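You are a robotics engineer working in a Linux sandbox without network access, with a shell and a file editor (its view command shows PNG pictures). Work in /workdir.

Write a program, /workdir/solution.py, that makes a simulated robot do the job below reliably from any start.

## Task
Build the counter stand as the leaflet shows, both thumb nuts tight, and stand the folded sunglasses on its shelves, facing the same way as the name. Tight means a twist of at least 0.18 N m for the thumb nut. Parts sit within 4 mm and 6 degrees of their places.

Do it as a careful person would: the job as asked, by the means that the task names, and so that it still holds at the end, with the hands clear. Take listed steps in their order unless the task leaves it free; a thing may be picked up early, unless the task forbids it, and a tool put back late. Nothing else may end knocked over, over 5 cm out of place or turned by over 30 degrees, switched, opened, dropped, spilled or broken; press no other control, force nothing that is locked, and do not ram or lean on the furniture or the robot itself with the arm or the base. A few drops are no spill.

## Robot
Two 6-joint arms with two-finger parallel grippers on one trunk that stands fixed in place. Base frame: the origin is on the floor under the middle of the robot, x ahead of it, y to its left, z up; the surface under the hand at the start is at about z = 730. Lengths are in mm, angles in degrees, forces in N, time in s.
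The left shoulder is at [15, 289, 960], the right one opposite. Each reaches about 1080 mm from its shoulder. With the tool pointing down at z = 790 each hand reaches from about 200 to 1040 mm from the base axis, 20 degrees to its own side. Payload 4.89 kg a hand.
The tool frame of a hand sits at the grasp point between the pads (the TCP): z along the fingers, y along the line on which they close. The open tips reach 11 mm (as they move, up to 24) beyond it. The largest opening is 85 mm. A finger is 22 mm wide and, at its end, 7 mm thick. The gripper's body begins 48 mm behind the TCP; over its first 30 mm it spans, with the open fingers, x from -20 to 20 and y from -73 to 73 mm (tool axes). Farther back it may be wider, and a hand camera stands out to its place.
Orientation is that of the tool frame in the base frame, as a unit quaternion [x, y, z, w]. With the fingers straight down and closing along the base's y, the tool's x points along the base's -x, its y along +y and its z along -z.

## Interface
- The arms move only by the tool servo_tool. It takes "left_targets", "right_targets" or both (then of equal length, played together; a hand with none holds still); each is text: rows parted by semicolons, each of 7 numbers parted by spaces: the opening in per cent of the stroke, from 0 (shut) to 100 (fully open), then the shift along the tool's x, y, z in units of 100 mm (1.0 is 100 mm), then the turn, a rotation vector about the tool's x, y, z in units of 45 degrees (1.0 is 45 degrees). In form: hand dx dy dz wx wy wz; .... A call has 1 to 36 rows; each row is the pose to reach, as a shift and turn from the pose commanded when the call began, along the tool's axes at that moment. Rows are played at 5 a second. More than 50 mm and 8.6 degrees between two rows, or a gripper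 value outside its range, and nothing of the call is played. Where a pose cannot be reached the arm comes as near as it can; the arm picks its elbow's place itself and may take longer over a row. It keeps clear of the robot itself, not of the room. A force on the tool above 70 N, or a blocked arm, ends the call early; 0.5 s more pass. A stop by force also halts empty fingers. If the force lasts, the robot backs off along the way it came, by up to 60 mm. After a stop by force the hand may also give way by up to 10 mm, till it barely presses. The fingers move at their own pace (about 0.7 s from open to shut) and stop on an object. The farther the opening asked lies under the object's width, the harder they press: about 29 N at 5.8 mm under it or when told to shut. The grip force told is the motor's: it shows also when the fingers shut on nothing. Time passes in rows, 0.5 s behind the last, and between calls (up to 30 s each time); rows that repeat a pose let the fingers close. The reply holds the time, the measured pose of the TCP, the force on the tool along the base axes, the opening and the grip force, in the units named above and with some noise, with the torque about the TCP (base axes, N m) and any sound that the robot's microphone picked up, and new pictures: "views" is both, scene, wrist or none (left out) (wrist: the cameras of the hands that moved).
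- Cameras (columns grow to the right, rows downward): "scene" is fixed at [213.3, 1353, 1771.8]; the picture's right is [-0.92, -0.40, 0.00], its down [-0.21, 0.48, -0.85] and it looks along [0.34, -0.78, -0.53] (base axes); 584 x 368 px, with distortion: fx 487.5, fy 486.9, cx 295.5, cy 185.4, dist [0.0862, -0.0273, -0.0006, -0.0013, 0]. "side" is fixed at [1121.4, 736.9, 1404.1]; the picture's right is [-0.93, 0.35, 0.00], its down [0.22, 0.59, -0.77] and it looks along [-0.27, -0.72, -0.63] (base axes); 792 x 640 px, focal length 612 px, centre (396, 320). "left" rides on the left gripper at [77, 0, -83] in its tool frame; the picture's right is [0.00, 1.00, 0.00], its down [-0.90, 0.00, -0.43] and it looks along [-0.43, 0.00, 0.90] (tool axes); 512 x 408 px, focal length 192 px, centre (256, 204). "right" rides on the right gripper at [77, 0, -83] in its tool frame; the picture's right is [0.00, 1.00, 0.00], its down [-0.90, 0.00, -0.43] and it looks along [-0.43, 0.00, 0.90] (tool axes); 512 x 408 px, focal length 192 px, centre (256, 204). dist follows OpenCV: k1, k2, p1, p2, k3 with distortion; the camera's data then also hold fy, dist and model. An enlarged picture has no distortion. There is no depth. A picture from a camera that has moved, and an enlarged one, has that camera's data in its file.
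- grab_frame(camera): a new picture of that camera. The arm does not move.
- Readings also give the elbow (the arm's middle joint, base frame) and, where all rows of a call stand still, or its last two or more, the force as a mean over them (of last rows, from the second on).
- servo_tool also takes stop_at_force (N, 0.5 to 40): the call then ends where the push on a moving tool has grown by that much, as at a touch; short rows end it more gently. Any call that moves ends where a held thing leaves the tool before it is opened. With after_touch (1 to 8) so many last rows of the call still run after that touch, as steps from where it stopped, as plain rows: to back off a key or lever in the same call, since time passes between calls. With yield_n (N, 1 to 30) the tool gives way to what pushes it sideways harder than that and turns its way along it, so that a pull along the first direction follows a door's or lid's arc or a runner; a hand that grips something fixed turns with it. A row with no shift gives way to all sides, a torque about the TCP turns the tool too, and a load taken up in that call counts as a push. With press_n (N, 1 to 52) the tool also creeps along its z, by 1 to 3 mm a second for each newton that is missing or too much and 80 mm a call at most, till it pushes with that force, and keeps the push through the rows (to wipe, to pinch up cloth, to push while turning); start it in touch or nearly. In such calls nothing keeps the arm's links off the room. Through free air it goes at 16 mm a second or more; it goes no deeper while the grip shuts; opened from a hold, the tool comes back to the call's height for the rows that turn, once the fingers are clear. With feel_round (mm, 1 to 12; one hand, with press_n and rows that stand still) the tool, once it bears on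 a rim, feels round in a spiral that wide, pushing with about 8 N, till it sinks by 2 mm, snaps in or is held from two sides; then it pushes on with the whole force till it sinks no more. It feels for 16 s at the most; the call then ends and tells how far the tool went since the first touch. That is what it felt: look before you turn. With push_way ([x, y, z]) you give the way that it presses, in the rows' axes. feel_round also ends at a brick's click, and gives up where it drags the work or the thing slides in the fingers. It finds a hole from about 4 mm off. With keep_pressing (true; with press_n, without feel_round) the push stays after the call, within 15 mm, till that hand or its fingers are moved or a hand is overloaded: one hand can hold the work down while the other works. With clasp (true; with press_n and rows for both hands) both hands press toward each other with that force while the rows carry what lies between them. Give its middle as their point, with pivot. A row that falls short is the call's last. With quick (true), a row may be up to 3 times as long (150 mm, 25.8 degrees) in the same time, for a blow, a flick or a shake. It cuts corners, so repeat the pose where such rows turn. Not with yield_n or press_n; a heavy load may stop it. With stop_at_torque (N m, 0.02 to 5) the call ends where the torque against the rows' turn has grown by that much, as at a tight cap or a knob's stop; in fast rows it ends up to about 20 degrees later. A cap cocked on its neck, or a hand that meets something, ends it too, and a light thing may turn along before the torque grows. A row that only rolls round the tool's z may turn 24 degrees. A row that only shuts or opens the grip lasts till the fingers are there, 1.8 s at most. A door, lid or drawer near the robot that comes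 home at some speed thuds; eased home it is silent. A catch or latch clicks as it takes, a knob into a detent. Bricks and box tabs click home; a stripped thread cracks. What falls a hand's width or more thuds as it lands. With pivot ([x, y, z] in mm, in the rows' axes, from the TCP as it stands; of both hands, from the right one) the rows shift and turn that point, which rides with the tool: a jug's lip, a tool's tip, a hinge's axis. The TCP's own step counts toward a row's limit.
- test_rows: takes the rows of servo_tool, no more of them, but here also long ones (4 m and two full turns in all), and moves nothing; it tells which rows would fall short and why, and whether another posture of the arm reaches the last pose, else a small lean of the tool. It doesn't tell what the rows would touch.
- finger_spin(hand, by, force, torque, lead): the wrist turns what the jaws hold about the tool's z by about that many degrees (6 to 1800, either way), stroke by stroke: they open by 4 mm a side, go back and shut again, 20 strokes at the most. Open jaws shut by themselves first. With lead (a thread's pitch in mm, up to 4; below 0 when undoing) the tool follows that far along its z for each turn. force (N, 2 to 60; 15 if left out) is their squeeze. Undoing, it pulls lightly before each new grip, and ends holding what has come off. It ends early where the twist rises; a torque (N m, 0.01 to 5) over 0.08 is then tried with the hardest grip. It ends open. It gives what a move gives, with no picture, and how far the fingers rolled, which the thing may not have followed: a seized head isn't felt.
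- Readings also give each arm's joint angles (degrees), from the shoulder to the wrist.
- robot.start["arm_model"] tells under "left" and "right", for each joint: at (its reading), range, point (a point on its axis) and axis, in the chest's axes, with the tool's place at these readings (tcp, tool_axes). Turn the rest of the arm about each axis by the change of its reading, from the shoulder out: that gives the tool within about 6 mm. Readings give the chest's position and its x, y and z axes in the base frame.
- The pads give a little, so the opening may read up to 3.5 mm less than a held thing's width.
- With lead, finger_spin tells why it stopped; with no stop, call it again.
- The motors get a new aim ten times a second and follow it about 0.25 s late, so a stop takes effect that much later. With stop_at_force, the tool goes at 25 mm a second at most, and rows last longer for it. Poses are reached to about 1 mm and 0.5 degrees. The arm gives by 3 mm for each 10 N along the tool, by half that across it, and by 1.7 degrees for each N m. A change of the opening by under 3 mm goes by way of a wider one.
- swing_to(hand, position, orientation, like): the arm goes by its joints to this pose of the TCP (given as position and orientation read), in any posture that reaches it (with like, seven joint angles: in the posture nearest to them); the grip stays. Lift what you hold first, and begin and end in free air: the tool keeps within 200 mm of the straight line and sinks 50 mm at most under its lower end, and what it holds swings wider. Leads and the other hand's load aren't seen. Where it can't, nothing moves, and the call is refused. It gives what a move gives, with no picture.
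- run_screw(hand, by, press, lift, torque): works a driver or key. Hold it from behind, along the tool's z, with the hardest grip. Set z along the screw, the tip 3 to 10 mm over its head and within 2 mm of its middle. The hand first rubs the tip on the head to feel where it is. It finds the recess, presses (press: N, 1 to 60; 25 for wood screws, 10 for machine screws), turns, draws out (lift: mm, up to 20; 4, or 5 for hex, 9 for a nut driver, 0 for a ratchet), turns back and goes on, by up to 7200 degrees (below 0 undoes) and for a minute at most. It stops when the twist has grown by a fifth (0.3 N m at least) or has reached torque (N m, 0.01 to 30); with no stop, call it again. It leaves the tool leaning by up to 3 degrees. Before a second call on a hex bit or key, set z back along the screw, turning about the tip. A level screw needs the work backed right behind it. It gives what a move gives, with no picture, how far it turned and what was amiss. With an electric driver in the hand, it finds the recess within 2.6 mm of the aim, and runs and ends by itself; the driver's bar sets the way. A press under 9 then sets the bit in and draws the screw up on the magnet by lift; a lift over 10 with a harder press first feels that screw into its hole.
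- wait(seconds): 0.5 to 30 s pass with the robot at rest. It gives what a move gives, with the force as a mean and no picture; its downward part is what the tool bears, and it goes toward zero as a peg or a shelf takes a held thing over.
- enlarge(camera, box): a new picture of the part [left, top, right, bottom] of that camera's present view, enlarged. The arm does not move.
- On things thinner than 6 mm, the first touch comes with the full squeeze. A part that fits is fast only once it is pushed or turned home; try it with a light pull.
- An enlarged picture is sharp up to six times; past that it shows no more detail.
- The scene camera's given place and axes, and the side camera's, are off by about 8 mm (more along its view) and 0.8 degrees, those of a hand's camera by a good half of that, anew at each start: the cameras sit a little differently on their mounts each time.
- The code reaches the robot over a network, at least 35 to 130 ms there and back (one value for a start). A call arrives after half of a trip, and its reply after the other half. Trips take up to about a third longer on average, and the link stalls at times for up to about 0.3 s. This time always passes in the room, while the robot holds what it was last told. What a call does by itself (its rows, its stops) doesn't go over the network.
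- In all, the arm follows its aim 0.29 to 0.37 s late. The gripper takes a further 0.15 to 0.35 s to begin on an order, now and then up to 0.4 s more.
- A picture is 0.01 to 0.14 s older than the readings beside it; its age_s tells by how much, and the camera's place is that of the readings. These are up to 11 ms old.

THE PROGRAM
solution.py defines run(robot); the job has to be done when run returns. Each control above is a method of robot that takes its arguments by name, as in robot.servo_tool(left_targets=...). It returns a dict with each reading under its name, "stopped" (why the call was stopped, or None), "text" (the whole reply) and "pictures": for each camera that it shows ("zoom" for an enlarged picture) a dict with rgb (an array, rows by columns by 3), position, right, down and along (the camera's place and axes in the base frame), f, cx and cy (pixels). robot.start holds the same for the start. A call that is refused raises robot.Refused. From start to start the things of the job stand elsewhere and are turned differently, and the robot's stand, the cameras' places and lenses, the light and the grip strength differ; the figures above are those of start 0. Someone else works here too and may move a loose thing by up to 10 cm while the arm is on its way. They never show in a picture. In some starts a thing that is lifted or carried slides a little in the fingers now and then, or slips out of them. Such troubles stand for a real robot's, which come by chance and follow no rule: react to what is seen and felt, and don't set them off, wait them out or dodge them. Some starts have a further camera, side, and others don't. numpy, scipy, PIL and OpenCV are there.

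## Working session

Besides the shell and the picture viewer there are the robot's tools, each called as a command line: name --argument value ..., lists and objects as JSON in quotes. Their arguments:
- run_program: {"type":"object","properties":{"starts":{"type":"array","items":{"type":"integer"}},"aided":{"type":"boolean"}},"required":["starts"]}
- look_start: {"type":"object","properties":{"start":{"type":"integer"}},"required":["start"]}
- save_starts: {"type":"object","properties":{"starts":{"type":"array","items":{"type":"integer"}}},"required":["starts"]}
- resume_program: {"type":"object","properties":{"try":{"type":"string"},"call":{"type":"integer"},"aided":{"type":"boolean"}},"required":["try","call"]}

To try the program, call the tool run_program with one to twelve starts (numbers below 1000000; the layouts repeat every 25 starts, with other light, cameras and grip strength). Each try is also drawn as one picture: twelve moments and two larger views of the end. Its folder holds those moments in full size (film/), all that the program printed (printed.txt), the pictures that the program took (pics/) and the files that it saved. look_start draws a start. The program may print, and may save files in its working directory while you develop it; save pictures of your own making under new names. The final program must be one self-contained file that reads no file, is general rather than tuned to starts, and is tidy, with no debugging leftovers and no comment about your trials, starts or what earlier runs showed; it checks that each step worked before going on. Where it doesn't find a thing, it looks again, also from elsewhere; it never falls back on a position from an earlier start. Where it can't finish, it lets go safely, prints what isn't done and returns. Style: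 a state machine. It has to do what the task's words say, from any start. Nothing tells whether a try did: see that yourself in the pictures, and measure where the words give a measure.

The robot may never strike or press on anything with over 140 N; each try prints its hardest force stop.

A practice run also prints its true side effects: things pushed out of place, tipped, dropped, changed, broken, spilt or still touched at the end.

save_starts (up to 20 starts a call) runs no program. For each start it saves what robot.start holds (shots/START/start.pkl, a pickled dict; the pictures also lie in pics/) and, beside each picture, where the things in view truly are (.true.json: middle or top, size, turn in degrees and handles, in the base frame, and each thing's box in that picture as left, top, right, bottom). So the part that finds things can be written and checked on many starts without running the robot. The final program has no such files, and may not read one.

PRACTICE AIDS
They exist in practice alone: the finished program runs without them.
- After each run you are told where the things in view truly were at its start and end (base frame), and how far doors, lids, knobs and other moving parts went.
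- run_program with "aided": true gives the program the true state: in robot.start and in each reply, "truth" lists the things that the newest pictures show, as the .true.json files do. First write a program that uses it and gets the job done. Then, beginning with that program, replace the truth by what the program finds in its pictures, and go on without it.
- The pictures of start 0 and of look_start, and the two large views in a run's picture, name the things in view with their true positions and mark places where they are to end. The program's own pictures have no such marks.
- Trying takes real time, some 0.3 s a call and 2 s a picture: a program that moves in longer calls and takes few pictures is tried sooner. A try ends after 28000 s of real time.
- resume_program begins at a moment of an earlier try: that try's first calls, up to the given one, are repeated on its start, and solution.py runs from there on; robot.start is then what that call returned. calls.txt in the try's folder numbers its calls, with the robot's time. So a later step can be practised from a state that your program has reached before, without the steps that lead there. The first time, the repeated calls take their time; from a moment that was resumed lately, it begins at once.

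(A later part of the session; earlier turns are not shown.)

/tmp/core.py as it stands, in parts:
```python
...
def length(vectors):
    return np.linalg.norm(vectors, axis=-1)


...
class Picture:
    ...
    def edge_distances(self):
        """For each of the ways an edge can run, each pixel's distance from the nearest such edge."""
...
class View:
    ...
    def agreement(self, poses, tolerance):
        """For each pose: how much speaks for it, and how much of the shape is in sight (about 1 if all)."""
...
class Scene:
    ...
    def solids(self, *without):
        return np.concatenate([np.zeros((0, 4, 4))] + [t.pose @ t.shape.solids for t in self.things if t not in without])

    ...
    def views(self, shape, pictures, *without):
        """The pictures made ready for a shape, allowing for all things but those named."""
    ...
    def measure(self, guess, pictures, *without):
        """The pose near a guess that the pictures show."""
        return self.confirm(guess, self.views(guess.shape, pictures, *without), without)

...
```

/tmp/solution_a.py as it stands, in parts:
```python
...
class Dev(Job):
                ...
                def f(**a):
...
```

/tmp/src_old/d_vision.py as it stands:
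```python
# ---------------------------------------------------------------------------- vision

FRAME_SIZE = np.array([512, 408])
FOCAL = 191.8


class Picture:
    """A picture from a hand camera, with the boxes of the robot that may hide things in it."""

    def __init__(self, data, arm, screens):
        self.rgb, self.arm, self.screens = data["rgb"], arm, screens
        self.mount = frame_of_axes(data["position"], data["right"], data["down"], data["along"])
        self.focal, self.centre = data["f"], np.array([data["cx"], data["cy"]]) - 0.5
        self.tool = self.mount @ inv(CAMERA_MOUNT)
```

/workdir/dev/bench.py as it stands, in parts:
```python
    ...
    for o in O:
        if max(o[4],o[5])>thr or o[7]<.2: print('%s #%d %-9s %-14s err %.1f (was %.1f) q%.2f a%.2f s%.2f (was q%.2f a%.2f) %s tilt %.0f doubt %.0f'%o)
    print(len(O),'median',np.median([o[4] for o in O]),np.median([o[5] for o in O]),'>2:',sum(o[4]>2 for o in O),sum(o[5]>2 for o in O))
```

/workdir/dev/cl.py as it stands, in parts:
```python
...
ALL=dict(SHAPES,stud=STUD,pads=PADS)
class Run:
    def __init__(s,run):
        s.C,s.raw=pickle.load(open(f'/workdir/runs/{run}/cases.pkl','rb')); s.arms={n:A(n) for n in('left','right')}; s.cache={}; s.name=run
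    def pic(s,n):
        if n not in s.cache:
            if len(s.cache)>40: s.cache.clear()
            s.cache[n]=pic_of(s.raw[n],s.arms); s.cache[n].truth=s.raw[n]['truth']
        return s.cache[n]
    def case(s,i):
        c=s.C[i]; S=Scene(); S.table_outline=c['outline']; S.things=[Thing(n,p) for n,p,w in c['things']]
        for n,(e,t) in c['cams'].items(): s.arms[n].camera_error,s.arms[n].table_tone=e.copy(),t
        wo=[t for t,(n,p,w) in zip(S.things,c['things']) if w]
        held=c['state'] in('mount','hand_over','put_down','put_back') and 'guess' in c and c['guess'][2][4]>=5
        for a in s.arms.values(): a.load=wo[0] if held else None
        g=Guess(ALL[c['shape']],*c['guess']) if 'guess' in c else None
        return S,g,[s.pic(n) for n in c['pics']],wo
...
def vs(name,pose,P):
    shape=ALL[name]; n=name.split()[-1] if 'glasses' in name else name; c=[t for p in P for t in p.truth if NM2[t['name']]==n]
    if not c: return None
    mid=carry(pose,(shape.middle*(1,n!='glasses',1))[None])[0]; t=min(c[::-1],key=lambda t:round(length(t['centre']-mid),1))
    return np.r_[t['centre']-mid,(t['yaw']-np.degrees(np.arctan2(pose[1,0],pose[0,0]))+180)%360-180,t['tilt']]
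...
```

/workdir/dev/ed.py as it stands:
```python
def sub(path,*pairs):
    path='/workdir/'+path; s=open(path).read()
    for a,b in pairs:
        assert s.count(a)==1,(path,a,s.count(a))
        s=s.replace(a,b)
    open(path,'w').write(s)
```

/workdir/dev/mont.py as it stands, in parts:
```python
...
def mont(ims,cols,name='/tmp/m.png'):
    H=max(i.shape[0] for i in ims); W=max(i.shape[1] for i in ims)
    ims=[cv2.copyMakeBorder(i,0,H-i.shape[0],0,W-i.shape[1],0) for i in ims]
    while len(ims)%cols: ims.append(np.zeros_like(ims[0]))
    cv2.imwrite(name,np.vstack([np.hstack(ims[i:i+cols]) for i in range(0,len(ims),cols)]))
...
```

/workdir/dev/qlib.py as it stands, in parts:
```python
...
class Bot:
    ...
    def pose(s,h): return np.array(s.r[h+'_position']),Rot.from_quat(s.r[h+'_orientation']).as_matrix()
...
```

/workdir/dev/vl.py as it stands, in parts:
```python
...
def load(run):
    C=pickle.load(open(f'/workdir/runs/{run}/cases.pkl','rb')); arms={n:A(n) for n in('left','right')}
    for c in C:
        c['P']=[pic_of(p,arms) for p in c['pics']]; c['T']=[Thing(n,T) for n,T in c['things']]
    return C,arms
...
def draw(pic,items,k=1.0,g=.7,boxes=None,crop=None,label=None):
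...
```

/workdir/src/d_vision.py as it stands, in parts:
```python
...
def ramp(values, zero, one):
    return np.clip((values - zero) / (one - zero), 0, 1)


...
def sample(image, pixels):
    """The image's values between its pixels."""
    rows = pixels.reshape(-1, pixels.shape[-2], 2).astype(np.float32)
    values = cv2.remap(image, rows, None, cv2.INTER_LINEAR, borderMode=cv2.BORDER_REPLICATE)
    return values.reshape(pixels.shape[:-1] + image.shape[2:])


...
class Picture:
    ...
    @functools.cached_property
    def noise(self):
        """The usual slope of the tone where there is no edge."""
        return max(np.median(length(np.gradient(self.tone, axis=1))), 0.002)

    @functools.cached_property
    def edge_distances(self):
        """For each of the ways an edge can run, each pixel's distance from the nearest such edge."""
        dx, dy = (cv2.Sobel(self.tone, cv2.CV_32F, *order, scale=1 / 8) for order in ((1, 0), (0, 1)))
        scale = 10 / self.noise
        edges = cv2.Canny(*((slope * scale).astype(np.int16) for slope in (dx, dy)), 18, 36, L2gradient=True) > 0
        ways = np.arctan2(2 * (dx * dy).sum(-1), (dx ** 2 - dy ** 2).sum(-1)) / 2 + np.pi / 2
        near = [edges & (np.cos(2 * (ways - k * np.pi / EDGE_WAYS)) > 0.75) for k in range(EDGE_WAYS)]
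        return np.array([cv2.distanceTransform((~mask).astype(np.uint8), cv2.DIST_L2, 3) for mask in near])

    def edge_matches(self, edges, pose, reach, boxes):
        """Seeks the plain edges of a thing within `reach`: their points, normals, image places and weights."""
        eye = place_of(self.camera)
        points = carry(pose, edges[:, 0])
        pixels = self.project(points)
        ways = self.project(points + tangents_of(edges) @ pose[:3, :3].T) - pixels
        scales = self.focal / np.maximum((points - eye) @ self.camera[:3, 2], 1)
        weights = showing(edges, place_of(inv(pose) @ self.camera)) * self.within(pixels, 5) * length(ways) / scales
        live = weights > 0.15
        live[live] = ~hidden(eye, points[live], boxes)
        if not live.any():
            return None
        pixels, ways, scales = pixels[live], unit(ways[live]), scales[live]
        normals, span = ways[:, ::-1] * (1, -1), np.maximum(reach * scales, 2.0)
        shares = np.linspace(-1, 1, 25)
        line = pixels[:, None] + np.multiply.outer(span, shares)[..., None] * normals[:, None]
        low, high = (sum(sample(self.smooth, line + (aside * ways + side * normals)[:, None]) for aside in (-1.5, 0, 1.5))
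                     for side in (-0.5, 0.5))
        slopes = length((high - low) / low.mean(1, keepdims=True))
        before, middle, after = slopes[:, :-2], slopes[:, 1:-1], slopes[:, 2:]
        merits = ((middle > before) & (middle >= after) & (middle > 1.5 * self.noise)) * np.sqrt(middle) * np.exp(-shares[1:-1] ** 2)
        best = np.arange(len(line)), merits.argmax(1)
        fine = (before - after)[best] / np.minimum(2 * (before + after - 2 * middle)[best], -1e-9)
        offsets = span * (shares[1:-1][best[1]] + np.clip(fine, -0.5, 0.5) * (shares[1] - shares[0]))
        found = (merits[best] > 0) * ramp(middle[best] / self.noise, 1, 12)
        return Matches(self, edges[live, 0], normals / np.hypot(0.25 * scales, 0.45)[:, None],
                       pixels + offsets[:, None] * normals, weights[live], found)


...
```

```bash
cd /workdir/dev; python - <<'E'
from ed import sub
sub('dev/cl.py',("        wo=[t for","        if s.name in NEWCAMS and c['state'] not in('survey','align_cameras'):\n            for n,a in s.arms.items(): a.camera_error=NEWCAMS[s.name][n].copy()\n        wo=[t for"),
("class Run:","NEWCAMS=pickle.load(open('/workdir/dev/newcams.pkl','rb'))\nclass Run:"))
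sub('dev/bench.py',("if max(o[4],o[5])>thr or o[7]<.2","if o[4]>thr or o[7]<.2"))
E
cp /tmp/newcams.pkl .; time python bench.py '012*' "c['state']!='put_back'" 2.2
```

```text
import 2.0
_start0 #71 search    shelf          err 23.2 (was 25.0) q0.59 a0.36 s2.20 (was q0.57 a0.32) [ 0.28 23.17  0.    3.43  0.  ] tilt 0 doubt 3
_start0 #82 mount     nut            err 6.8 (was 6.4) q0.77 a0.71 s1.51 (was q0.75 a0.34) [ -5.4    3.61   2.16 -16.4    0.  ] tilt 24 doubt 12
_start0 #89 mount     nut            err 14.5 (was 3.9) q0.86 a0.79 s1.52 (was q0.77 a0.47) [-9.66  6.28  8.88 34.56  1.  ] tilt 19 doubt 12
_start0 #95 mount     nut            err 16.0 (was 1.3) q0.81 a0.80 s1.48 (was q0.82 a0.42) [ -9.58   7.42  10.4  111.21   0.  ] tilt 18 doubt 12
_start0 #139 search    board          err 31.7 (was 31.8) q0.69 a-0.10 s1.81 (was q0.70 a-0.11) [-23.13 -21.6   -2.     0.32  90.  ] tilt 0 doubt 3
_start2 #57 mount     long post      err 2.4 (was 2.0) q0.84 a0.64 s1.60 (was q0.89 a0.61) [ 1.59  0.24  1.82 -0.26  1.  ] tilt 1 doubt 12
_start2 #75 mount     nut            err 13.2 (was 9.0) q0.83 a0.71 s1.21 (was q0.76 a0.26) [-10.44  -1.41   7.88 126.41   1.  ] tilt 18 doubt 12
_start2 #76 mount     nut            err 5.9 (was 2.4) q0.59 a0.44 s1.86 (was q0.62 a0.34) [ -2.5   -5.29   0.28 179.43  19.  ] tilt 1 doubt 4
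_start2 #77 mount     nut            err 2.7 (was 2.8) q0.69 a0.60 s1.77 (was q0.74 a0.41) [ -0.71  -2.5    0.88 176.39  19.  ] tilt 26 doubt 12
_start2 #109 approach  mirror         err 4.0 (was 4.1) q0.98 a0.68 s0.32 (was q0.98 a0.67) [   0.21   -0.94   -3.89 -179.72    0.  ] tilt 1 doubt 3
_start2 #110 take      mirror         err 4.0 (was 4.2) q0.95 a0.57 s0.22 (was q0.95 a0.55) [   0.01   -1.04   -3.91 -179.64    0.  ] tilt 1 doubt 2
_start3 #53 release   short post     err 2.4 (was 1.5) q0.93 a0.77 s1.35 (was q0.94 a0.84) [ 1.97 -0.79  1.01  1.1   0.  ] tilt 0 doubt 3
_start3 #93 mount     upright        err 2.2 (was 1.6) q0.94 a0.76 s1.58 (was q0.95 a0.68) [ 1.84 -0.68 -1.02 -0.15  0.  ] tilt 0 doubt 12
_start3 #124 take      orange glasses err 4.4 (was 1.8) q0.84 a0.74 s0.72 (was q0.82 a0.72) [0.12 4.34 0.5  0.35 0.  ] tilt 0 doubt 2
_start3 #125 mount     orange glasses err 2.7 (was 1.3) q0.70 a0.54 s1.58 (was q0.70 a0.33) [-0.75  2.29 -1.15 -0.29  0.  ] tilt 1 doubt 4
_start3 #126 mount     orange glasses err 2.5 (was 2.0) q0.71 a0.54 s1.58 (was q0.70 a0.33) [-0.75  2.07 -1.2  -0.31  0.  ] tilt 1 doubt 12
_start3 #130 take      white glasses  err 2.9 (was 2.9) q0.75 a0.69 s0.86 (was q0.78 a0.68) [ 1.91  2.14 -0.5   0.55  0.  ] tilt 0 doubt 2
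_start3 #135 inspect   short post     err 3.7 (was 2.1) q0.88 a0.75 s0.36 (was q0.91 a0.81) [ 0.86 -3.12  1.86  0.17  2.  ] tilt 1 doubt 2
_start3 #143 inspect   mirror         err 6.4 (was 6.8) q0.70 a0.14 s0.55 (was q0.68 a0.11) [ 4.68  4.36 -0.62  2.93  0.  ] tilt 2 doubt 2
_start3 #144 search    mirror         err 4.7 (was 6.3) q0.83 a0.17 s1.54 (was q0.70 a0.19) [ 4.34  0.72 -1.63  0.09  0.  ] tilt 3 doubt 3
_start3 #146 inspect   short post     err 3.7 (was 1.3) q0.80 a0.45 s0.20 (was q0.86 a0.89) [ 0.55 -3.11  1.97  0.04  2.  ] tilt 1 doubt 2
_start3 #148 inspect   shelf          err 2.4 (was 2.3) q0.78 a0.50 s1.13 (was q0.79 a0.50) [-0.44  1.16  2.01  0.56  2.  ] tilt 1 doubt 2
_start3 #155 inspect   orange glasses err 2.4 (was 1.9) q0.73 a0.65 s1.72 (was q0.75 a0.25) [-0.75 -1.68 -1.57 -0.13  2.  ] tilt 1 doubt 2
_start3 #157 inspect   mirror         err 8.9 (was 8.7) q0.62 a0.15 s0.85 (was q0.64 a0.14) [ 8.48  0.57 -2.71  0.46  0.  ] tilt 4 doubt 2
_start6 #50 mount     short post     err 2.3 (was 3.4) q0.78 a0.71 s1.40 (was q0.77 a0.59) [ 2.17 -0.41 -0.55 -0.39  1.  ] tilt 1 doubt 4
_start6 #51 mount     short post     err 2.3 (was 3.2) q0.81 a0.72 s1.41 (was q0.88 a0.62) [ 2.11 -0.1  -0.83 -0.52  1.  ] tilt 1 doubt 12
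_start6 #53 release   short post     err 2.6 (was 3.3) q0.93 a0.78 s1.35 (was q0.94 a0.72) [ 2.34 -1.08  0.24 -0.15  0.  ] tilt 0 doubt 3
_start6 #55 take      long post      err 2.3 (was 1.8) q0.93 a0.56 s0.66 (was q0.93 a0.37) [ 1.79  0.11 -1.37 -0.46  0.  ] tilt 0 doubt 2
_start6 #78 release   nut            err 4.4 (was 0.8) q0.79 a0.60 s1.87 (was q0.78 a0.44) [ 2.04 -2.87  2.58 47.71  1.  ] tilt 0 doubt 3
_start6 #81 mount     nut            err 5.6 (was 2.4) q0.82 a0.52 s1.48 (was q0.77 a0.42) [  2.39   4.94   1.21 -22.24   0.  ] tilt 1 doubt 4
_start6 #85 mount     nut            err 2.9 (was 4.7) q0.80 a0.55 s1.80 (was q0.81 a0.43) [  1.34  -2.17  -1.38 -23.     1.  ] tilt 1 doubt 4
_start6 #89 mount     nut            err 4.6 (was 7.2) q0.80 a0.54 s1.74 (was q0.78 a0.35) [  1.96  -3.82  -1.63 -22.26   0.  ] tilt 2 doubt 4
_start6 #90 mount     nut            err 4.9 (was 6.6) q0.74 a0.57 s1.51 (was q0.85 a0.50) [  4.08   2.43   1.13 -22.31   0.  ] tilt 11 doubt 12
_start6 #93 mount     nut            err 5.5 (was 6.7) q0.76 a0.50 s1.45 (was q0.80 a0.41) [  3.42   4.28   0.16 -22.21   1.  ] tilt 1 doubt 4
_start6 #94 mount     nut            err 5.7 (was 6.8) q0.86 a0.60 s1.43 (was q0.80 a0.53) [  3.81   3.08  -2.98 -22.26   1.  ] tilt 25 doubt 12
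_start6 #105 mount     nut            err 4.2 (was 2.9) q0.81 a0.49 s1.54 (was q0.81 a0.44) [  2.67   3.09  -0.89 169.7    1.  ] tilt 3 doubt 4
_start6 #106 mount     nut            err 2.3 (was 3.6) q0.90 a0.64 s1.58 (was q0.83 a0.56) [  1.81   0.29  -1.3  169.76   1.  ] tilt 28 doubt 12
_start6 #111 mount     nut            err 5.0 (was 4.7) q0.80 a0.46 s1.55 (was q0.81 a0.37) [   1.61    4.64    0.95 -157.02    0.  ] tilt 0 doubt 4
_start6 #116 mount     nut            err 6.8 (was 7.0) q0.66 a0.65 s1.09 (was q0.82 a0.68) [ -4.26  -4.27   3.17 150.95   3.  ] tilt 15 doubt 12
_start6 #120 mount     nut            err 3.5 (was 2.8) q0.72 a0.64 s1.03 (was q0.71 a0.64) [  1.32  -0.57  -3.2  149.78   1.  ] tilt 18 doubt 12
_start6 #121 mount     nut            err 2.5 (was 3.3) q0.80 a0.58 s1.57 (was q0.85 a0.26) [   1.15    1.74   -1.32 -129.57   20.  ] tilt 11 doubt 4
_start6 #122 mount     nut            err 4.9 (was 5.7) q0.75 a0.62 s1.59 (was q0.68 a0.30) [   2.96   -3.16   -2.2  -128.95   20.  ] tilt 17 doubt 12
_start6 #123 mount     nut            err 4.2 (was 4.5) q0.75 a0.62 s1.10 (was q0.68 a0.61) [  1.66  -2.99  -2.49 151.74   8.  ] tilt 1 doubt 4
_start6 #124 mount     nut            err 2.3 (was 4.4) q0.82 a0.57 s1.19 (was q0.73 a0.60) [  0.65  -2.18  -0.54 151.42   8.  ] tilt 9 doubt 12
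_start6 #128 approach  nut            err 4.2 (was 2.2) q0.75 a0.53 s1.23 (was q0.97 a0.25) [  3.3   -1.54  -2.18 128.52   1.  ] tilt 1 doubt 3
_start6 #132 take      upright        err 2.2 (was 2.9) q0.85 a0.00 s0.00 (was q0.50 a0.00) [2.19 0.18 0.28 0.02 0.  ] tilt 1 doubt 2
_start6 #141 mount     foot           err 2.2 (was 1.0) q0.90 a0.43 s0.62 (was q0.90 a0.45) [ 1.55 -1.4  -0.78 -0.35  0.  ] tilt 0 doubt 2
_start6 #145 release   upright        err 2.4 (was 3.4) q0.78 a0.58 s1.19 (was q0.77 a0.56) [ 1.89 -1.49  0.06  0.75  0.  ] tilt 0 doubt 3
_start6 #168 mount     orange glasses err 2.4 (was 1.7) q0.78 a0.47 s1.76 (was q0.72 a0.26) [ 0.78 -0.2   2.3   0.16  0.  ] tilt 3 doubt 12
_start6 #172 take      white glasses  err 2.3 (was 2.2) q0.86 a0.74 s0.87 (was q0.85 a0.72) [ 0.57  2.14 -0.5  -0.18  0.  ] tilt 0 doubt 2
_start6 #178 inspect   long post      err 3.3 (was 1.0) q0.97 a0.67 s0.58 (was q0.85 a0.83) [-0.44 -3.3   0.31 90.31  1.  ] tilt 2 doubt 2
_start6 #179 inspect   shelf          err 2.9 (was 1.3) q0.84 a0.58 s1.04 (was q0.82 a0.55) [ 0.21  0.57  2.88 -0.59  2.  ] tilt 4 doubt 2
_start6 #180 inspect   shelf          err 2.2 (was 2.0) q0.76 a0.65 s1.25 (was q0.75 a0.59) [0.5  0.07 2.17 0.39 1.  ] tilt 4 doubt 2
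_start6 #183 inspect   upright        err 2.9 (was 2.5) q0.98 a0.44 s0.77 (was q0.98 a0.43) [ 0.29 -2.71 -1.01 -1.08  0.  ] tilt 0 doubt 2
_start6 #184 inspect   upright        err 3.9 (was 4.7) q0.81 a0.46 s0.63 (was q0.79 a0.44) [-0.85 -3.47  1.64  1.28  0.  ] tilt 1 doubt 2
_start6 #185 inspect   mirror         err 6.6 (was 2.6) q0.85 a0.22 s0.31 (was q0.89 a0.00) [-6.57 -0.07  0.22  4.77  0.  ] tilt 0 doubt 2
422 median 1.072928837766358 1.3984911166861451 >2: 75 126
real	2m28.011s
user	4m8.038s
sys	0m8.363s
```

```bash
cd /workdir/dev; cat > n1.py <<'E'
from cl import *
ims=[]; RR={}
for run,idx in eval(sys.argv[1]):
  R=RR.setdefault(run,None) or Run(run)
  for i in idx:
    S,g,P,wo=R.case(i); c=R.C[i]; V=S.views(g.shape,P,*wo); f=S.measure(g,P,*wo); k=float(sys.argv[2]) if len(sys.argv)>2 else .9
    e=vs(c['shape'],f.pose,P); print(run,i,'q%.2f a%.2f s%.2f'%(f.quality,f.agreement,f.sight),e)
    for v in V:
        print('   ',v.picture.arm.name,v.agreement(f.pose[None],1)[:,0].round(2).tolist(),v.agreement(g.pose[None],1)[:,0].round(2).tolist(),'f',v.picture.focal)
        ims.append(draw(v.picture,[(g.shape,f.pose)],k,boxes=S.solids(*wo),label='#%d'%i))
        gi=cv2.cvtColor(((v.gain+1)*127).astype(np.uint8),cv2.COLOR_GRAY2BGR)
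        gi[v.picture.edge_distances.min(0)==0]=(0,0,255)
        ims.append(cv2.resize(gi,None,fx=k,fy=k))
mont(ims,4)
E
python n1.py "[('012_start0',[89]),('012_start6',[81,93,78])]"
```

```text
import 1.5
012_start0 89 q0.86 a0.79 s1.52 [-9.66  6.28  8.88 34.56  1.  ]
    left [0.34, 0.49] [0.6, 0.84] f 1151.1
    right [0.86, 1.03] [0.76, 1.16] f 811.8
012_start6 81 q0.82 a0.52 s1.48 [  2.39   4.94   1.21 -22.24   0.  ]
    left [0.19, 0.36] [0.26, 0.62] f 1151.1
    right [0.57, 1.12] [0.61, 1.09] f 920.9
012_start6 93 q0.76 a0.50 s1.45 [  3.42   4.28   0.16 -22.21   1.  ]
    left [0.12, 0.34] [0.15, 0.5] f 1142.2
    right [0.61, 1.11] [0.62, 1.1] f 893.0
012_start6 78 q0.79 a0.60 s1.87 [ 2.04 -2.87  2.58 47.71  1.  ]
    left [0.43, 0.88] [0.51, 1.03] f 1151.1
    right [0.69, 0.99] [0.6, 1.17] f 1151.1
```

View /tmp/m.png

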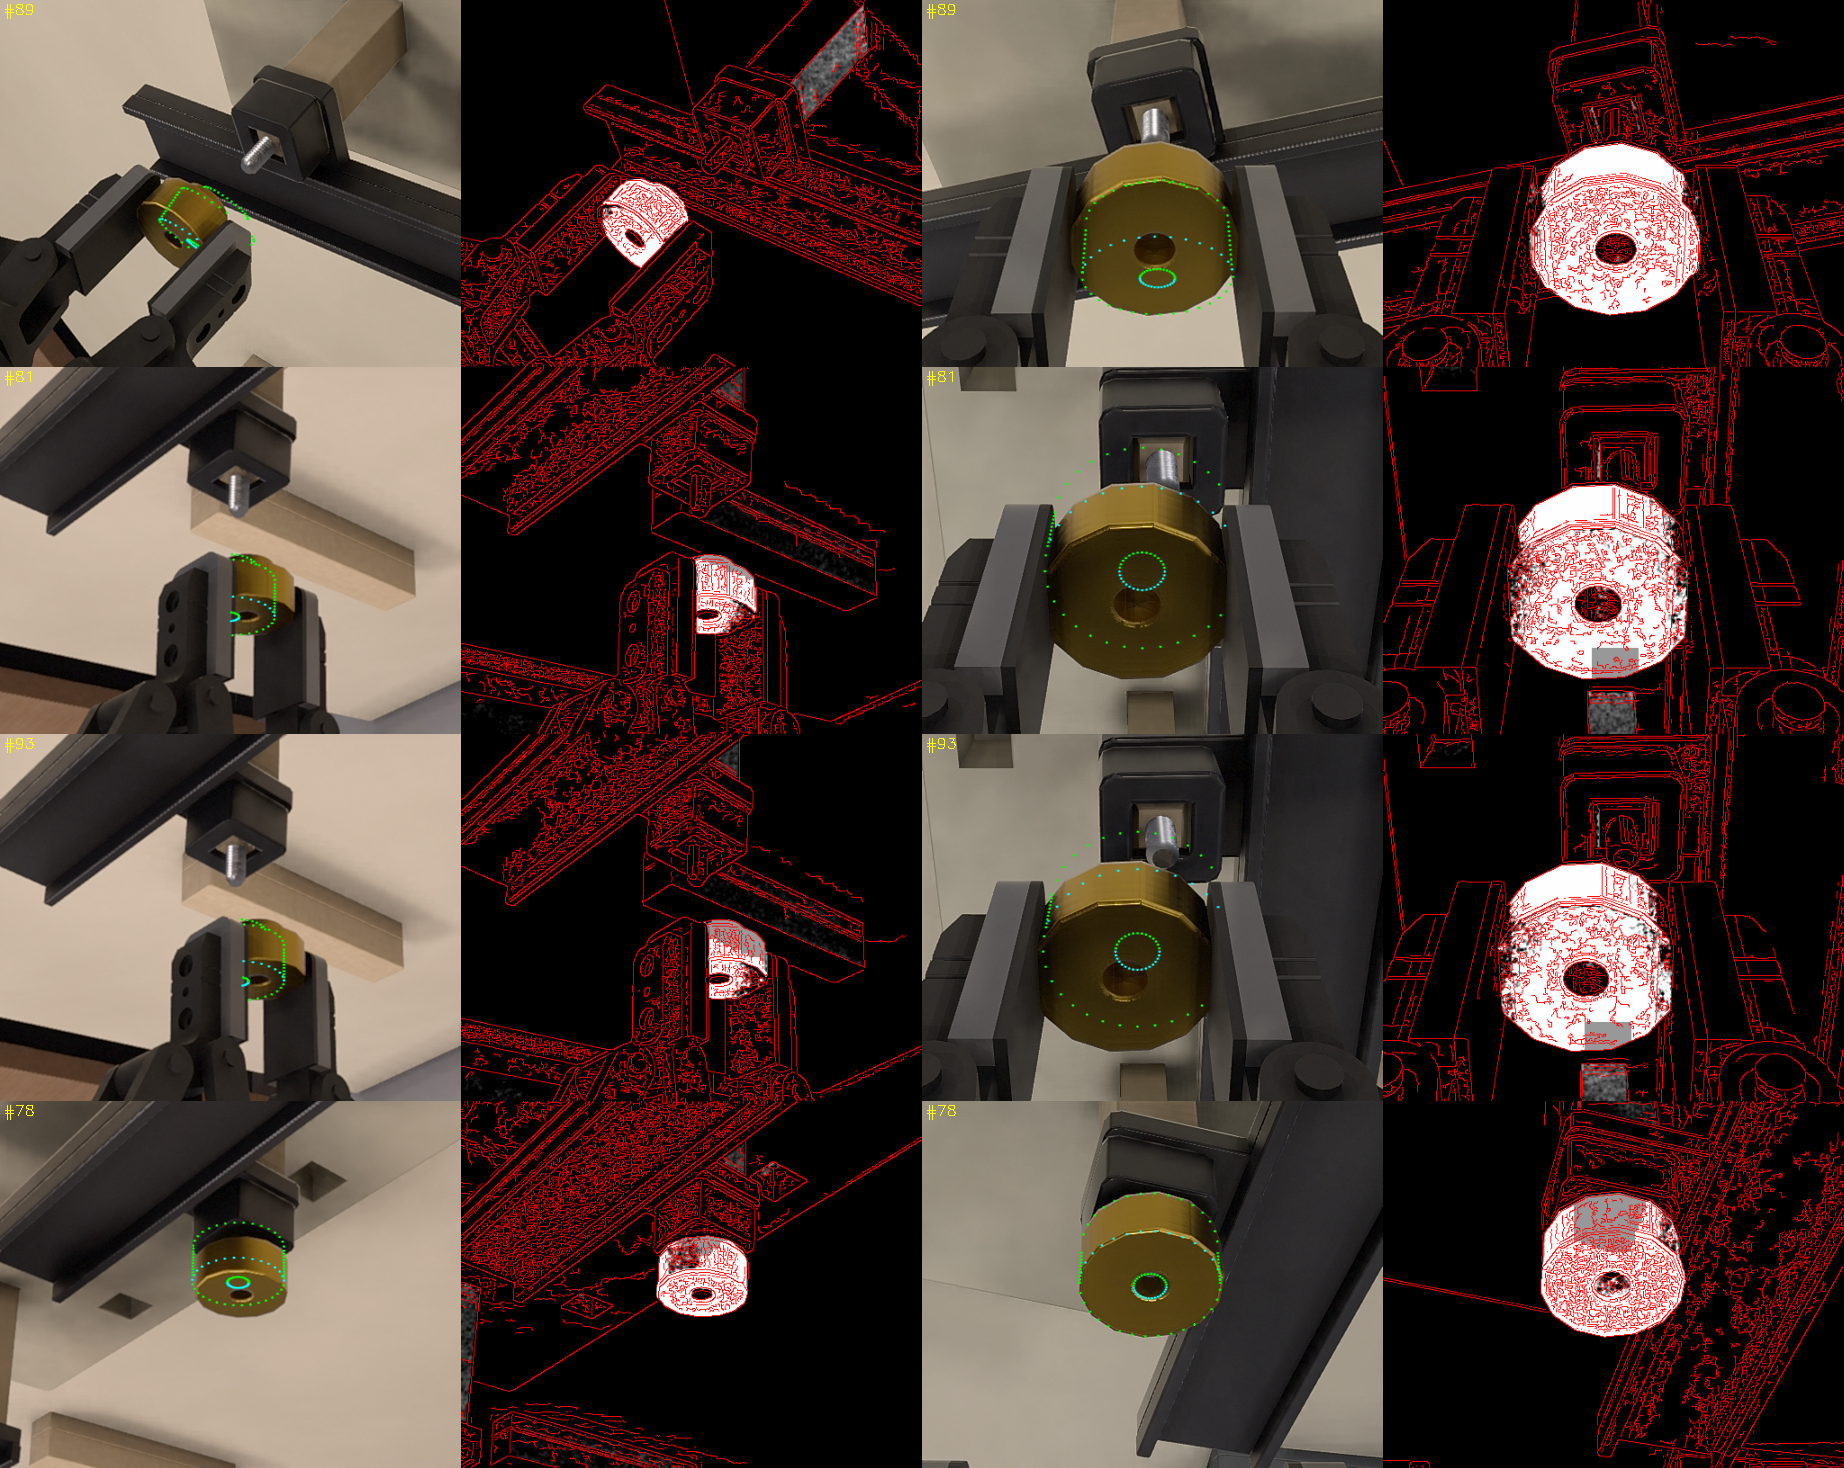

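```bash
cd /workdir/dev; cat > nz.py <<'E'
from cl import *
B=[0,12,20,30,45,70,100,140,180,215,256]
for run,idx in (('012_start0',[89,62,31]),('012_start6',[81,78,133,31]),('012_start2',[74,104]),('012_start3',[78,125])):
    R=Run(run)
    for i in idx:
        S,g,P,wo=R.case(i)
        for p in P:
            s=p.smooth-6; d=np.abs(np.gradient(s,axis=1))
            print(run[-1],i,p.arm.name[0],'%4d'%p.focal,'noise %.4f'%p.noise,' '.join('%5.2f'%np.percentile(d[(s>=a)&(s<b)],40) if ((s>=a)&(s<b)).sum()>3000 else '  -  ' for a,b in zip(B,B[1:])))
E
python nz.py
```

```text
import 1.1
0 89 l 1151 noise 0.0082  0.22  0.18  0.28  0.68  0.31  0.29  0.16  0.14  0.17   -  
0 89 r  811 noise 0.0103  0.21  0.20  0.18  0.21  0.19  0.19  0.17  0.14   -     -  
0 62 l 1134 noise 0.0092  0.20  0.20  0.28  0.80  0.39  0.42  0.21  0.16  0.14   -  
0 62 r  348 noise 0.0077  0.21  0.17  0.16  0.38  0.41  0.30  0.23  0.18  0.15   -  
0 31 l  355 noise 0.0058   -    0.49  0.71  0.55  0.29  0.25  0.25  0.22   -     -  
6 81 l 1151 noise 0.0083  0.22  0.18  0.29  0.75  0.42  0.43  0.19  0.15  0.13   -  
6 81 r  920 noise 0.0161  0.20  0.20  0.17  0.25  0.20  0.27  0.18   -     -     -  
6 78 l 1151 noise 0.0051  0.20  0.16  0.22  0.32  0.31  0.29  0.16  0.13   -     -  
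6 78 r 1151 noise 0.0073  0.29  0.20  0.14  0.22  0.29  0.19  0.14  0.13   -     -  
6 133 l  581 noise 0.0064  0.19  0.18  0.19  0.59  0.35  0.18  0.24  0.24  0.17   -  
6 133 r  251 noise 0.0187  0.25  0.27  0.27  1.16  0.54  0.47  0.48  0.30   -     -  
6 31 l  360 noise 0.0054   -     -    0.50  0.59  0.28  0.28  0.27  0.23  0.19   -  
2 74 l 1151 noise 0.0100  0.19  0.17  0.30  0.46  0.30  0.34  0.20  0.14   -     -  
2 74 r  899 noise 0.0107  0.19  0.20  0.19  0.21  0.17  0.19  0.17  0.14   -     -  
2 104 l  303 noise 0.0099  0.17  0.48  0.39  0.25  0.58  0.39  0.24  0.20  1.86   -  
2 104 r  545 noise 0.0107  0.16  0.23  0.28  0.36  0.17  0.15  0.30  0.22   -     -  
3 78 l 1142 noise 0.0041  0.15  0.18  0.24  0.48  0.82  0.17  0.14  0.17  0.16   -  
3 78 r  779 noise 0.0132  0.17  0.23  0.22  0.28  0.22  0.25  0.20  0.24   -     -  
3 125 l  358 noise 0.0141  0.27  0.25  0.17  0.94  0.81  1.13  0.43  0.25  0.21   -  
3 125 r  646 noise 0.0231  0.24  0.50  0.25  1.08  0.64  0.39  0.43  0.34  0.21   -  
```

```bash
cd /workdir/dev; python - <<'E'
from ed import sub
sub('src/d_vision.py',
('''    def noise(self):
        """The usual slope of the tone where there is no edge."""
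        return max(np.median(length(np.gradient(self.tone, axis=1))), 0.002)
''','''    def relief(self):
        """The picture scaled so that its grain has slopes of about 1, and less where it is bright."""
        grain = max(np.percentile(np.abs(np.gradient(self.smooth, axis=1)), 35), 0.12)
        return np.log(self.smooth + 100) * np.float32(100 / grain)
'''),
('''        dx, dy = (cv2.Sobel(self.tone, cv2.CV_32F, *order, scale=1 / 8) for order in ((1, 0), (0, 1)))
        scale = 10 / self.noise
        edges = cv2.Canny(*((slope * scale).astype(np.int16) for slope in (dx, dy)), 18, 36, L2gradient=True) > 0
''','''        dx, dy = (cv2.Sobel(self.relief, cv2.CV_32F, *order) for order in ((1, 0), (0, 1)))
        edges = cv2.Canny(dx.astype(np.int16), dy.astype(np.int16), 36, 72, L2gradient=True) > 0
'''),
('''sum(sample(self.smooth, line''','''sum(sample(self.relief, line'''),
('''        slopes = length((high - low) / low.mean(1, keepdims=True))
''','''        slopes = length(high - low) / 3
'''),
('(middle > 1.5 * self.noise)','(middle > 4.5)'),
('ramp(middle[best] / self.noise, 1, 12)','ramp(middle[best], 3, 25)'))
E
python n1.py "[('012_start0',[89,62]),('012_start6',[81,78])]"
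```

```text
import 1.0
012_start0 89 q0.86 a0.61 s2.00 [ 0.24  0.71 -0.19 33.81  1.  ]
    left [0.54, 0.84] [0.53, 0.84] f 1151.1
    right [0.69, 1.16] [0.67, 1.16] f 811.8
012_start0 62 q0.83 a0.78 s1.07 [ 1.08 -0.61 -1.09 -0.94  0.  ]
    left [0.45, 0.6] [0.39, 0.61] f 1134.4
    right [0.39, 0.48] [0.39, 0.48] f 348.3
012_start6 81 q0.86 a0.40 s1.70 [  0.83   0.14   0.08 -22.21   0.  ]
    left [0.18, 0.61] [0.2, 0.62] f 1151.1
    right [0.51, 1.1] [0.51, 1.09] f 920.9
012_start6 78 q0.68 a0.52 s2.18 [-0.23 -1.13 -0.22 47.77  1.  ]
    left [0.62, 1.01] [0.46, 1.03] f 1151.1
    right [0.51, 1.17] [0.41, 1.17] f 1151.1
```

View /tmp/m.png

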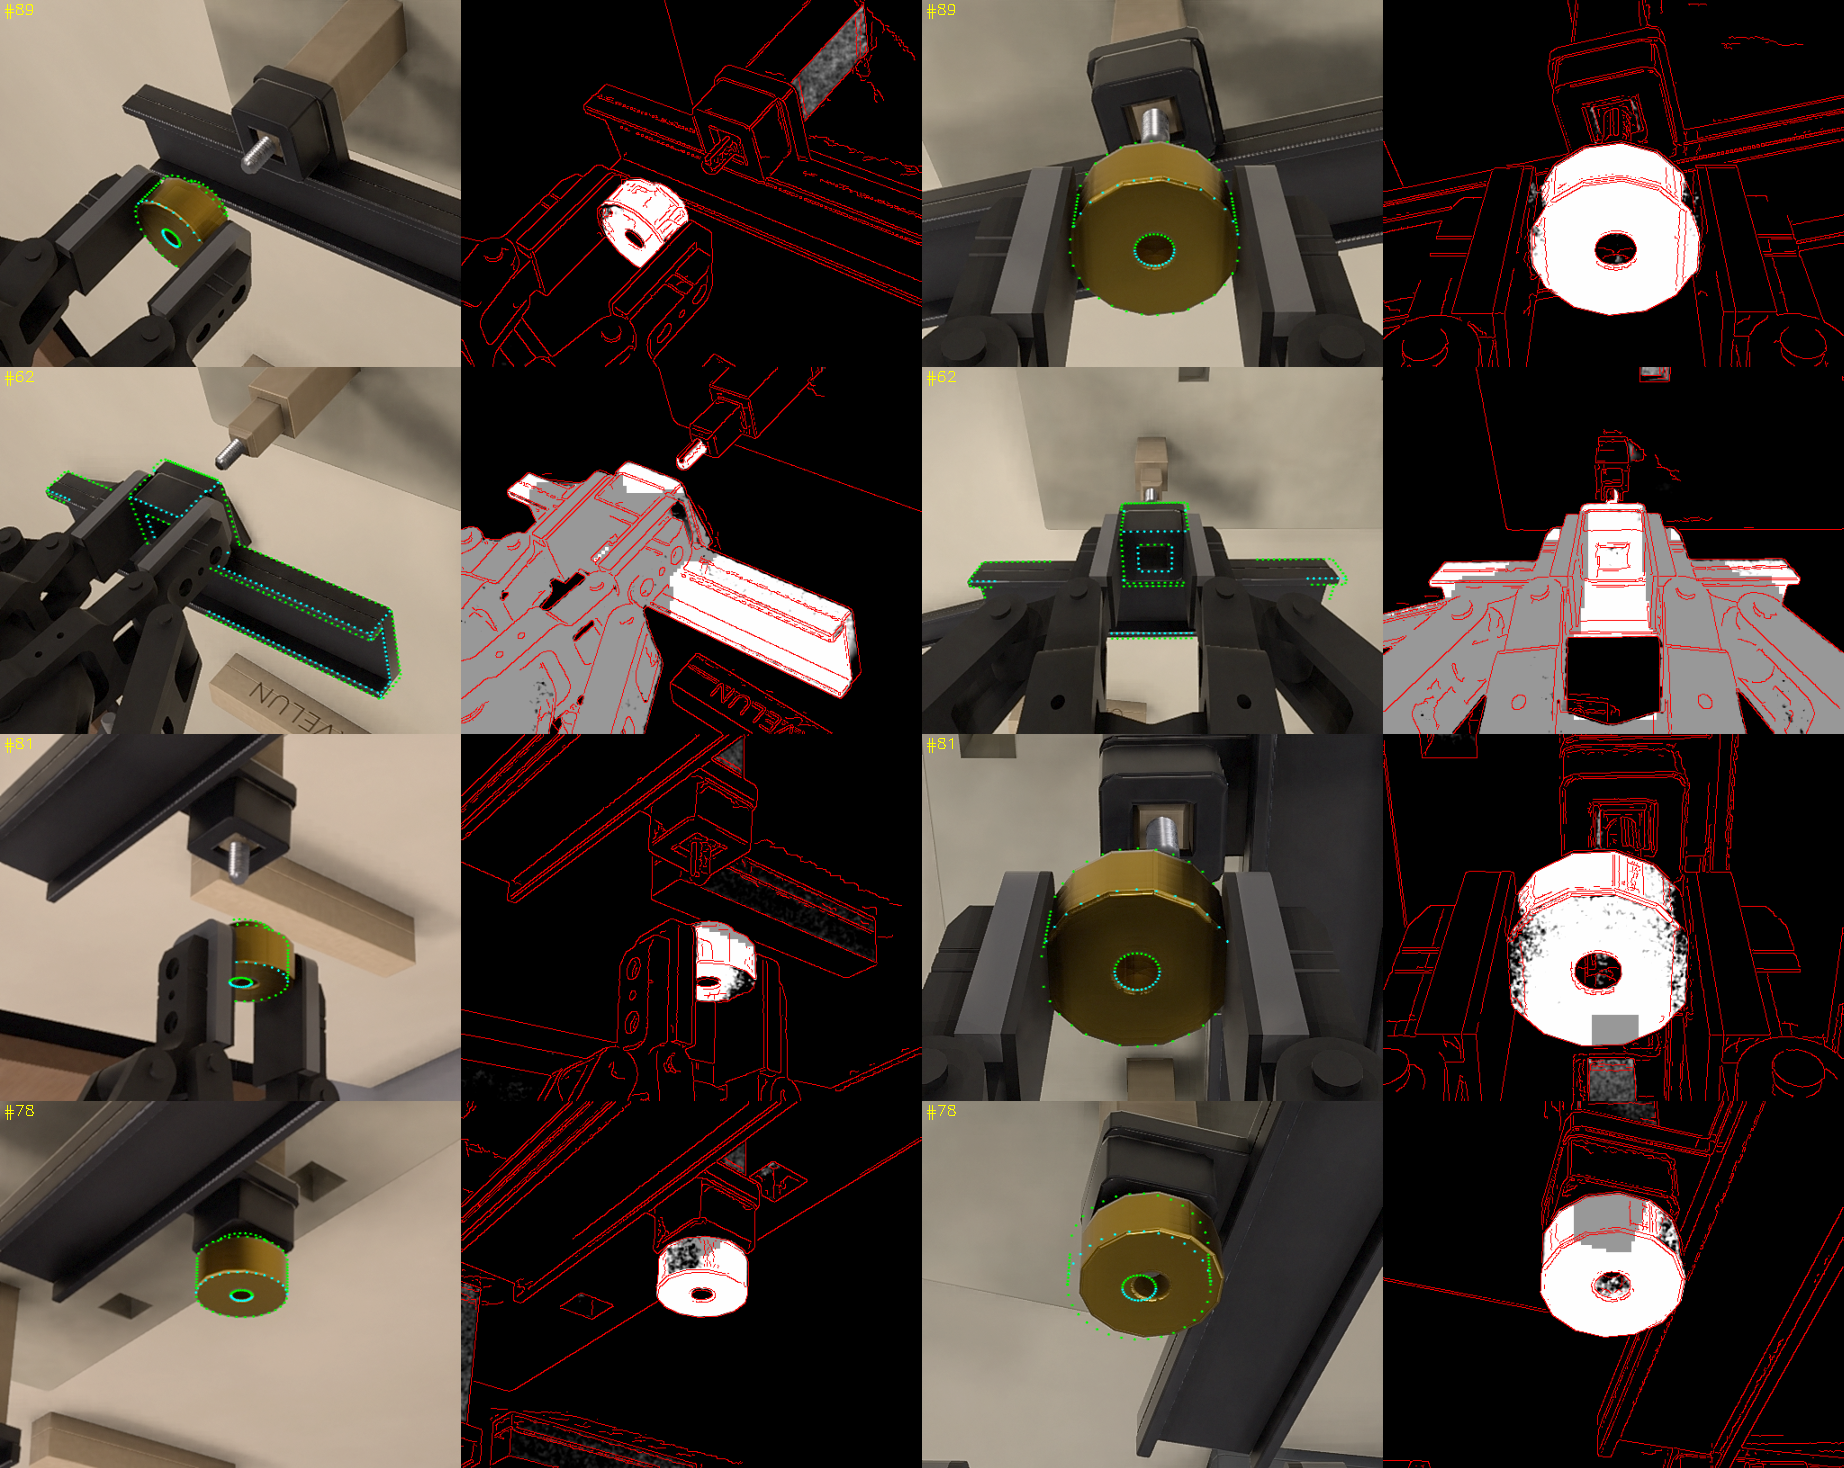

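```bash
cd /workdir/dev; time python bench.py '012*' "c['state']!='put_back'" 2.2
```

```text
import 1.0
_start0 #71 search    shelf          err 20.8 (was 25.0) q0.50 a0.34 s2.24 (was q0.57 a0.32) [ 0.42 20.75  0.    3.21  0.  ] tilt 0 doubt 3
_start0 #82 mount     nut            err 6.2 (was 6.4) q0.61 a0.57 s1.57 (was q0.75 a0.34) [ -4.79   2.72   2.78 -16.72   0.  ] tilt 18 doubt 12
_start0 #139 search    board          err 32.3 (was 31.8) q0.62 a-0.28 s1.81 (was q0.70 a-0.11) [-24.86 -20.45  -2.     0.16  90.  ] tilt 0 doubt 3
_start2 #57 mount     long post      err 2.3 (was 2.0) q0.80 a0.63 s1.60 (was q0.89 a0.61) [ 1.38  0.15  1.87 -0.29  1.  ] tilt 1 doubt 12
_start2 #75 mount     nut            err 9.3 (was 9.0) q0.56 a0.53 s1.16 (was q0.76 a0.26) [ -7.96  -1.81   4.48 126.77   1.  ] tilt 23 doubt 12
_start2 #76 mount     nut            err 2.2 (was 2.4) q0.70 a0.53 s1.82 (was q0.62 a0.34) [ -0.    -1.83   1.28 178.55  19.  ] tilt 14 doubt 4
_start2 #77 mount     nut            err 2.6 (was 2.8) q0.79 a0.56 s1.82 (was q0.74 a0.41) [ -0.39  -2.29   1.15 177.73  19.  ] tilt 20 doubt 12
_start2 #109 approach  mirror         err 4.0 (was 4.1) q0.96 a0.70 s0.32 (was q0.98 a0.67) [   0.15   -0.95   -3.84 -179.65    0.  ] tilt 1 doubt 3
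_start2 #110 take      mirror         err 4.1 (was 4.2) q0.96 a0.57 s0.22 (was q0.95 a0.55) [  -0.03   -1.08   -3.97 -179.56    0.  ] tilt 1 doubt 2
_start2 #142 inspect   upright        err 2.7 (was 2.2) q0.94 a0.53 s0.36 (was q0.95 a0.50) [ 1.12 -2.5   0.21  0.2   0.  ] tilt 1 doubt 2
_start3 #124 take      orange glasses err 3.1 (was 1.8) q0.85 a0.75 s0.73 (was q0.82 a0.72) [-0.14  3.05  0.5   0.46  0.  ] tilt 0 doubt 2
_start3 #130 take      white glasses  err 2.8 (was 2.9) q0.71 a0.68 s0.86 (was q0.78 a0.68) [ 1.81  2.06 -0.5   0.5   0.  ] tilt 0 doubt 2
_start3 #135 inspect   short post     err 3.7 (was 2.1) q0.90 a0.76 s0.36 (was q0.91 a0.81) [ 0.9  -3.12  1.83  0.17  2.  ] tilt 1 doubt 2
_start3 #143 inspect   mirror         err 5.1 (was 6.8) q0.78 a0.18 s0.58 (was q0.68 a0.11) [ 4.8   0.91 -1.48  4.45  0.  ] tilt 1 doubt 2
_start3 #144 search    mirror         err 2.6 (was 6.3) q0.80 a0.09 s1.27 (was q0.70 a0.19) [ 2.37  0.13  1.1  -0.38  0.  ] tilt 2 doubt 3
_start3 #148 inspect   shelf          err 2.7 (was 2.3) q0.77 a0.47 s1.13 (was q0.79 a0.50) [-0.52  1.35  2.33  0.55  2.  ] tilt 1 doubt 2
_start3 #155 inspect   orange glasses err 2.2 (was 1.9) q0.72 a0.68 s1.67 (was q0.75 a0.25) [-1.06  1.65  1.08 -0.12  2.  ] tilt 1 doubt 2
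_start3 #157 inspect   mirror         err 8.9 (was 8.7) q0.59 a0.14 s0.88 (was q0.64 a0.14) [ 8.39  1.26 -2.56  0.29  0.  ] tilt 4 doubt 2
_start6 #50 mount     short post     err 2.3 (was 3.4) q0.82 a0.71 s1.41 (was q0.77 a0.59) [ 2.05 -0.01 -0.99 -0.55  1.  ] tilt 1 doubt 4
_start6 #51 mount     short post     err 2.3 (was 3.2) q0.82 a0.71 s1.40 (was q0.88 a0.62) [ 2.06 -0.03 -0.97 -0.56  1.  ] tilt 1 doubt 12
_start6 #53 release   short post     err 2.6 (was 3.3) q0.92 a0.75 s1.35 (was q0.94 a0.72) [ 2.37 -1.07  0.21  0.04  0.  ] tilt 0 doubt 3
_start6 #55 take      long post      err 2.3 (was 1.8) q0.93 a0.56 s0.66 (was q0.93 a0.37) [ 1.75  0.1  -1.45 -0.4   0.  ] tilt 0 doubt 2
_start6 #82 mount     nut            err 3.9 (was 1.6) q0.52 a0.46 s1.54 (was q0.87 a0.59) [  1.19   1.92  -3.2  -22.29   0.  ] tilt 28 doubt 12
_start6 #85 mount     nut            err 2.8 (was 4.7) q0.69 a0.46 s1.81 (was q0.81 a0.43) [  1.13  -2.12  -1.34 -22.96   1.  ] tilt 1 doubt 4
_start6 #89 mount     nut            err 4.0 (was 7.2) q0.75 a0.49 s1.73 (was q0.78 a0.35) [  1.6   -3.38  -1.5  -22.25   0.  ] tilt 2 doubt 4
_start6 #90 mount     nut            err 3.8 (was 6.6) q0.77 a0.48 s1.73 (was q0.85 a0.50) [  1.45  -3.2   -1.43 -22.26   0.  ] tilt 2 doubt 12
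_start6 #93 mount     nut            err 3.4 (was 6.7) q0.73 a0.40 s1.80 (was q0.80 a0.41) [  0.8   -2.8   -1.84 -22.21   1.  ] tilt 1 doubt 4
_start6 #94 mount     nut            err 5.4 (was 6.8) q0.51 a0.39 s1.46 (was q0.80 a0.53) [  3.3    3.06  -2.92 -22.26   1.  ] tilt 25 doubt 12
_start6 #105 mount     nut            err 2.9 (was 2.9) q0.73 a0.41 s1.85 (was q0.81 a0.44) [  0.68  -2.46  -1.44 169.69   1.  ] tilt 1 doubt 4
_start6 #106 mount     nut            err 3.1 (was 3.6) q0.80 a0.45 s1.57 (was q0.83 a0.56) [  1.99   0.96  -2.18 169.76   1.  ] tilt 27 doubt 12
_start6 #115 mount     nut            err 6.2 (was 6.5) q0.43 a0.40 s1.18 (was q0.65 a0.52) [ -4.57  -4.     0.97 151.95   3.  ] tilt 0 doubt 4
_start6 #116 mount     nut            err 7.4 (was 7.0) q0.50 a0.55 s1.02 (was q0.82 a0.68) [ -5.24  -3.95   3.42 150.69   3.  ] tilt 17 doubt 12
_start6 #121 mount     nut            err 5.2 (was 3.3) q0.75 a0.58 s1.59 (was q0.85 a0.26) [   3.1    -3.09   -2.87 -129.63   20.  ] tilt 11 doubt 4
_start6 #122 mount     nut            err 4.7 (was 5.7) q0.68 a0.59 s1.60 (was q0.68 a0.30) [   2.76   -3.02   -2.34 -129.04   20.  ] tilt 16 doubt 12
_start6 #132 take      upright        err 2.2 (was 2.9) q0.85 a0.00 s0.00 (was q0.50 a0.00) [2.2  0.18 0.29 0.02 0.  ] tilt 1 doubt 2
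_start6 #137 approach  upright        err 2.2 (was 2.8) q0.93 a0.27 s0.65 (was q0.93 a0.34) [ 1.98 -0.33  0.9  -0.11  0.  ] tilt 0 doubt 3
_start6 #141 mount     foot           err 2.3 (was 1.0) q0.87 a0.47 s0.62 (was q0.90 a0.45) [ 1.59 -1.44 -0.75 -0.33  0.  ] tilt 0 doubt 2
_start6 #145 release   upright        err 2.4 (was 3.4) q0.75 a0.60 s1.19 (was q0.77 a0.56) [ 1.86 -1.49  0.12  0.91  0.  ] tilt 0 doubt 3
_start6 #171 approach  white glasses  err 2.3 (was 1.8) q0.89 a0.85 s0.86 (was q0.89 a0.86) [ 0.47  2.16 -0.5  -0.21  0.  ] tilt 0 doubt 3
_start6 #178 inspect   long post      err 3.1 (was 1.0) q0.96 a0.78 s0.55 (was q0.85 a0.83) [-0.21 -3.09  0.39 90.2   1.  ] tilt 2 doubt 2
_start6 #183 inspect   upright        err 2.7 (was 2.5) q0.94 a0.45 s0.76 (was q0.98 a0.43) [ 0.29 -2.55 -0.8  -0.9   0.  ] tilt 1 doubt 2
_start6 #184 inspect   upright        err 3.7 (was 4.7) q0.89 a0.49 s0.63 (was q0.79 a0.44) [-0.51 -3.29  1.56  0.97  0.  ] tilt 0 doubt 2
_start6 #185 inspect   mirror         err 6.0 (was 2.6) q0.84 a0.23 s0.32 (was q0.89 a0.00) [-5.95  0.    0.33  5.31  0.  ] tilt 0 doubt 2
_start6 #187 inspect   orange glasses err 3.5 (was 1.1) q0.73 a0.74 s1.55 (was q0.74 a0.34) [0.67 2.67 2.17 0.1  2.  ] tilt 2 doubt 2
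422 median 1.0841155294466445 1.3984911166861451 >2: 54 126
real	1m22.165s
user	2m24.950s
sys	0m3.620s
```

```bash
cd /workdir/dev; python n1.py "[('012_start0',[82]),('012_start6',[89,115]),('012_start3',[157])]"
```

```text
import 1.5
012_start0 82 q0.61 a0.57 s1.57 [ -4.79   2.72   2.78 -16.72   0.  ]
    left [0.32, 0.54] [0.36, 0.67] f 1151.1
    right [0.57, 1.03] [0.62, 1.15] f 839.5
012_start6 89 q0.75 a0.49 s1.73 [  1.6   -3.38  -1.5  -22.25   0.  ]
    left [0.36, 0.62] [0.14, 0.46] f 1151.1
    right [0.48, 1.11] [0.41, 1.1] f 909.5
012_start6 115 q0.43 a0.40 s1.18 [ -4.57  -4.     0.97 151.95   3.  ]
    left [-0.0, 0.11] [-0.0, 0.11] f 1151.1
    right [0.47, 1.07] [0.48, 1.05] f 785.8
012_start3 157 q0.59 a0.14 s0.88 [ 8.39  1.26 -2.56  0.29  0.  ]
    left [0.08, 0.44] [0.04, 0.34] f 316.9
    right [0.04, 0.44] [0.03, 0.38] f 350.8
```

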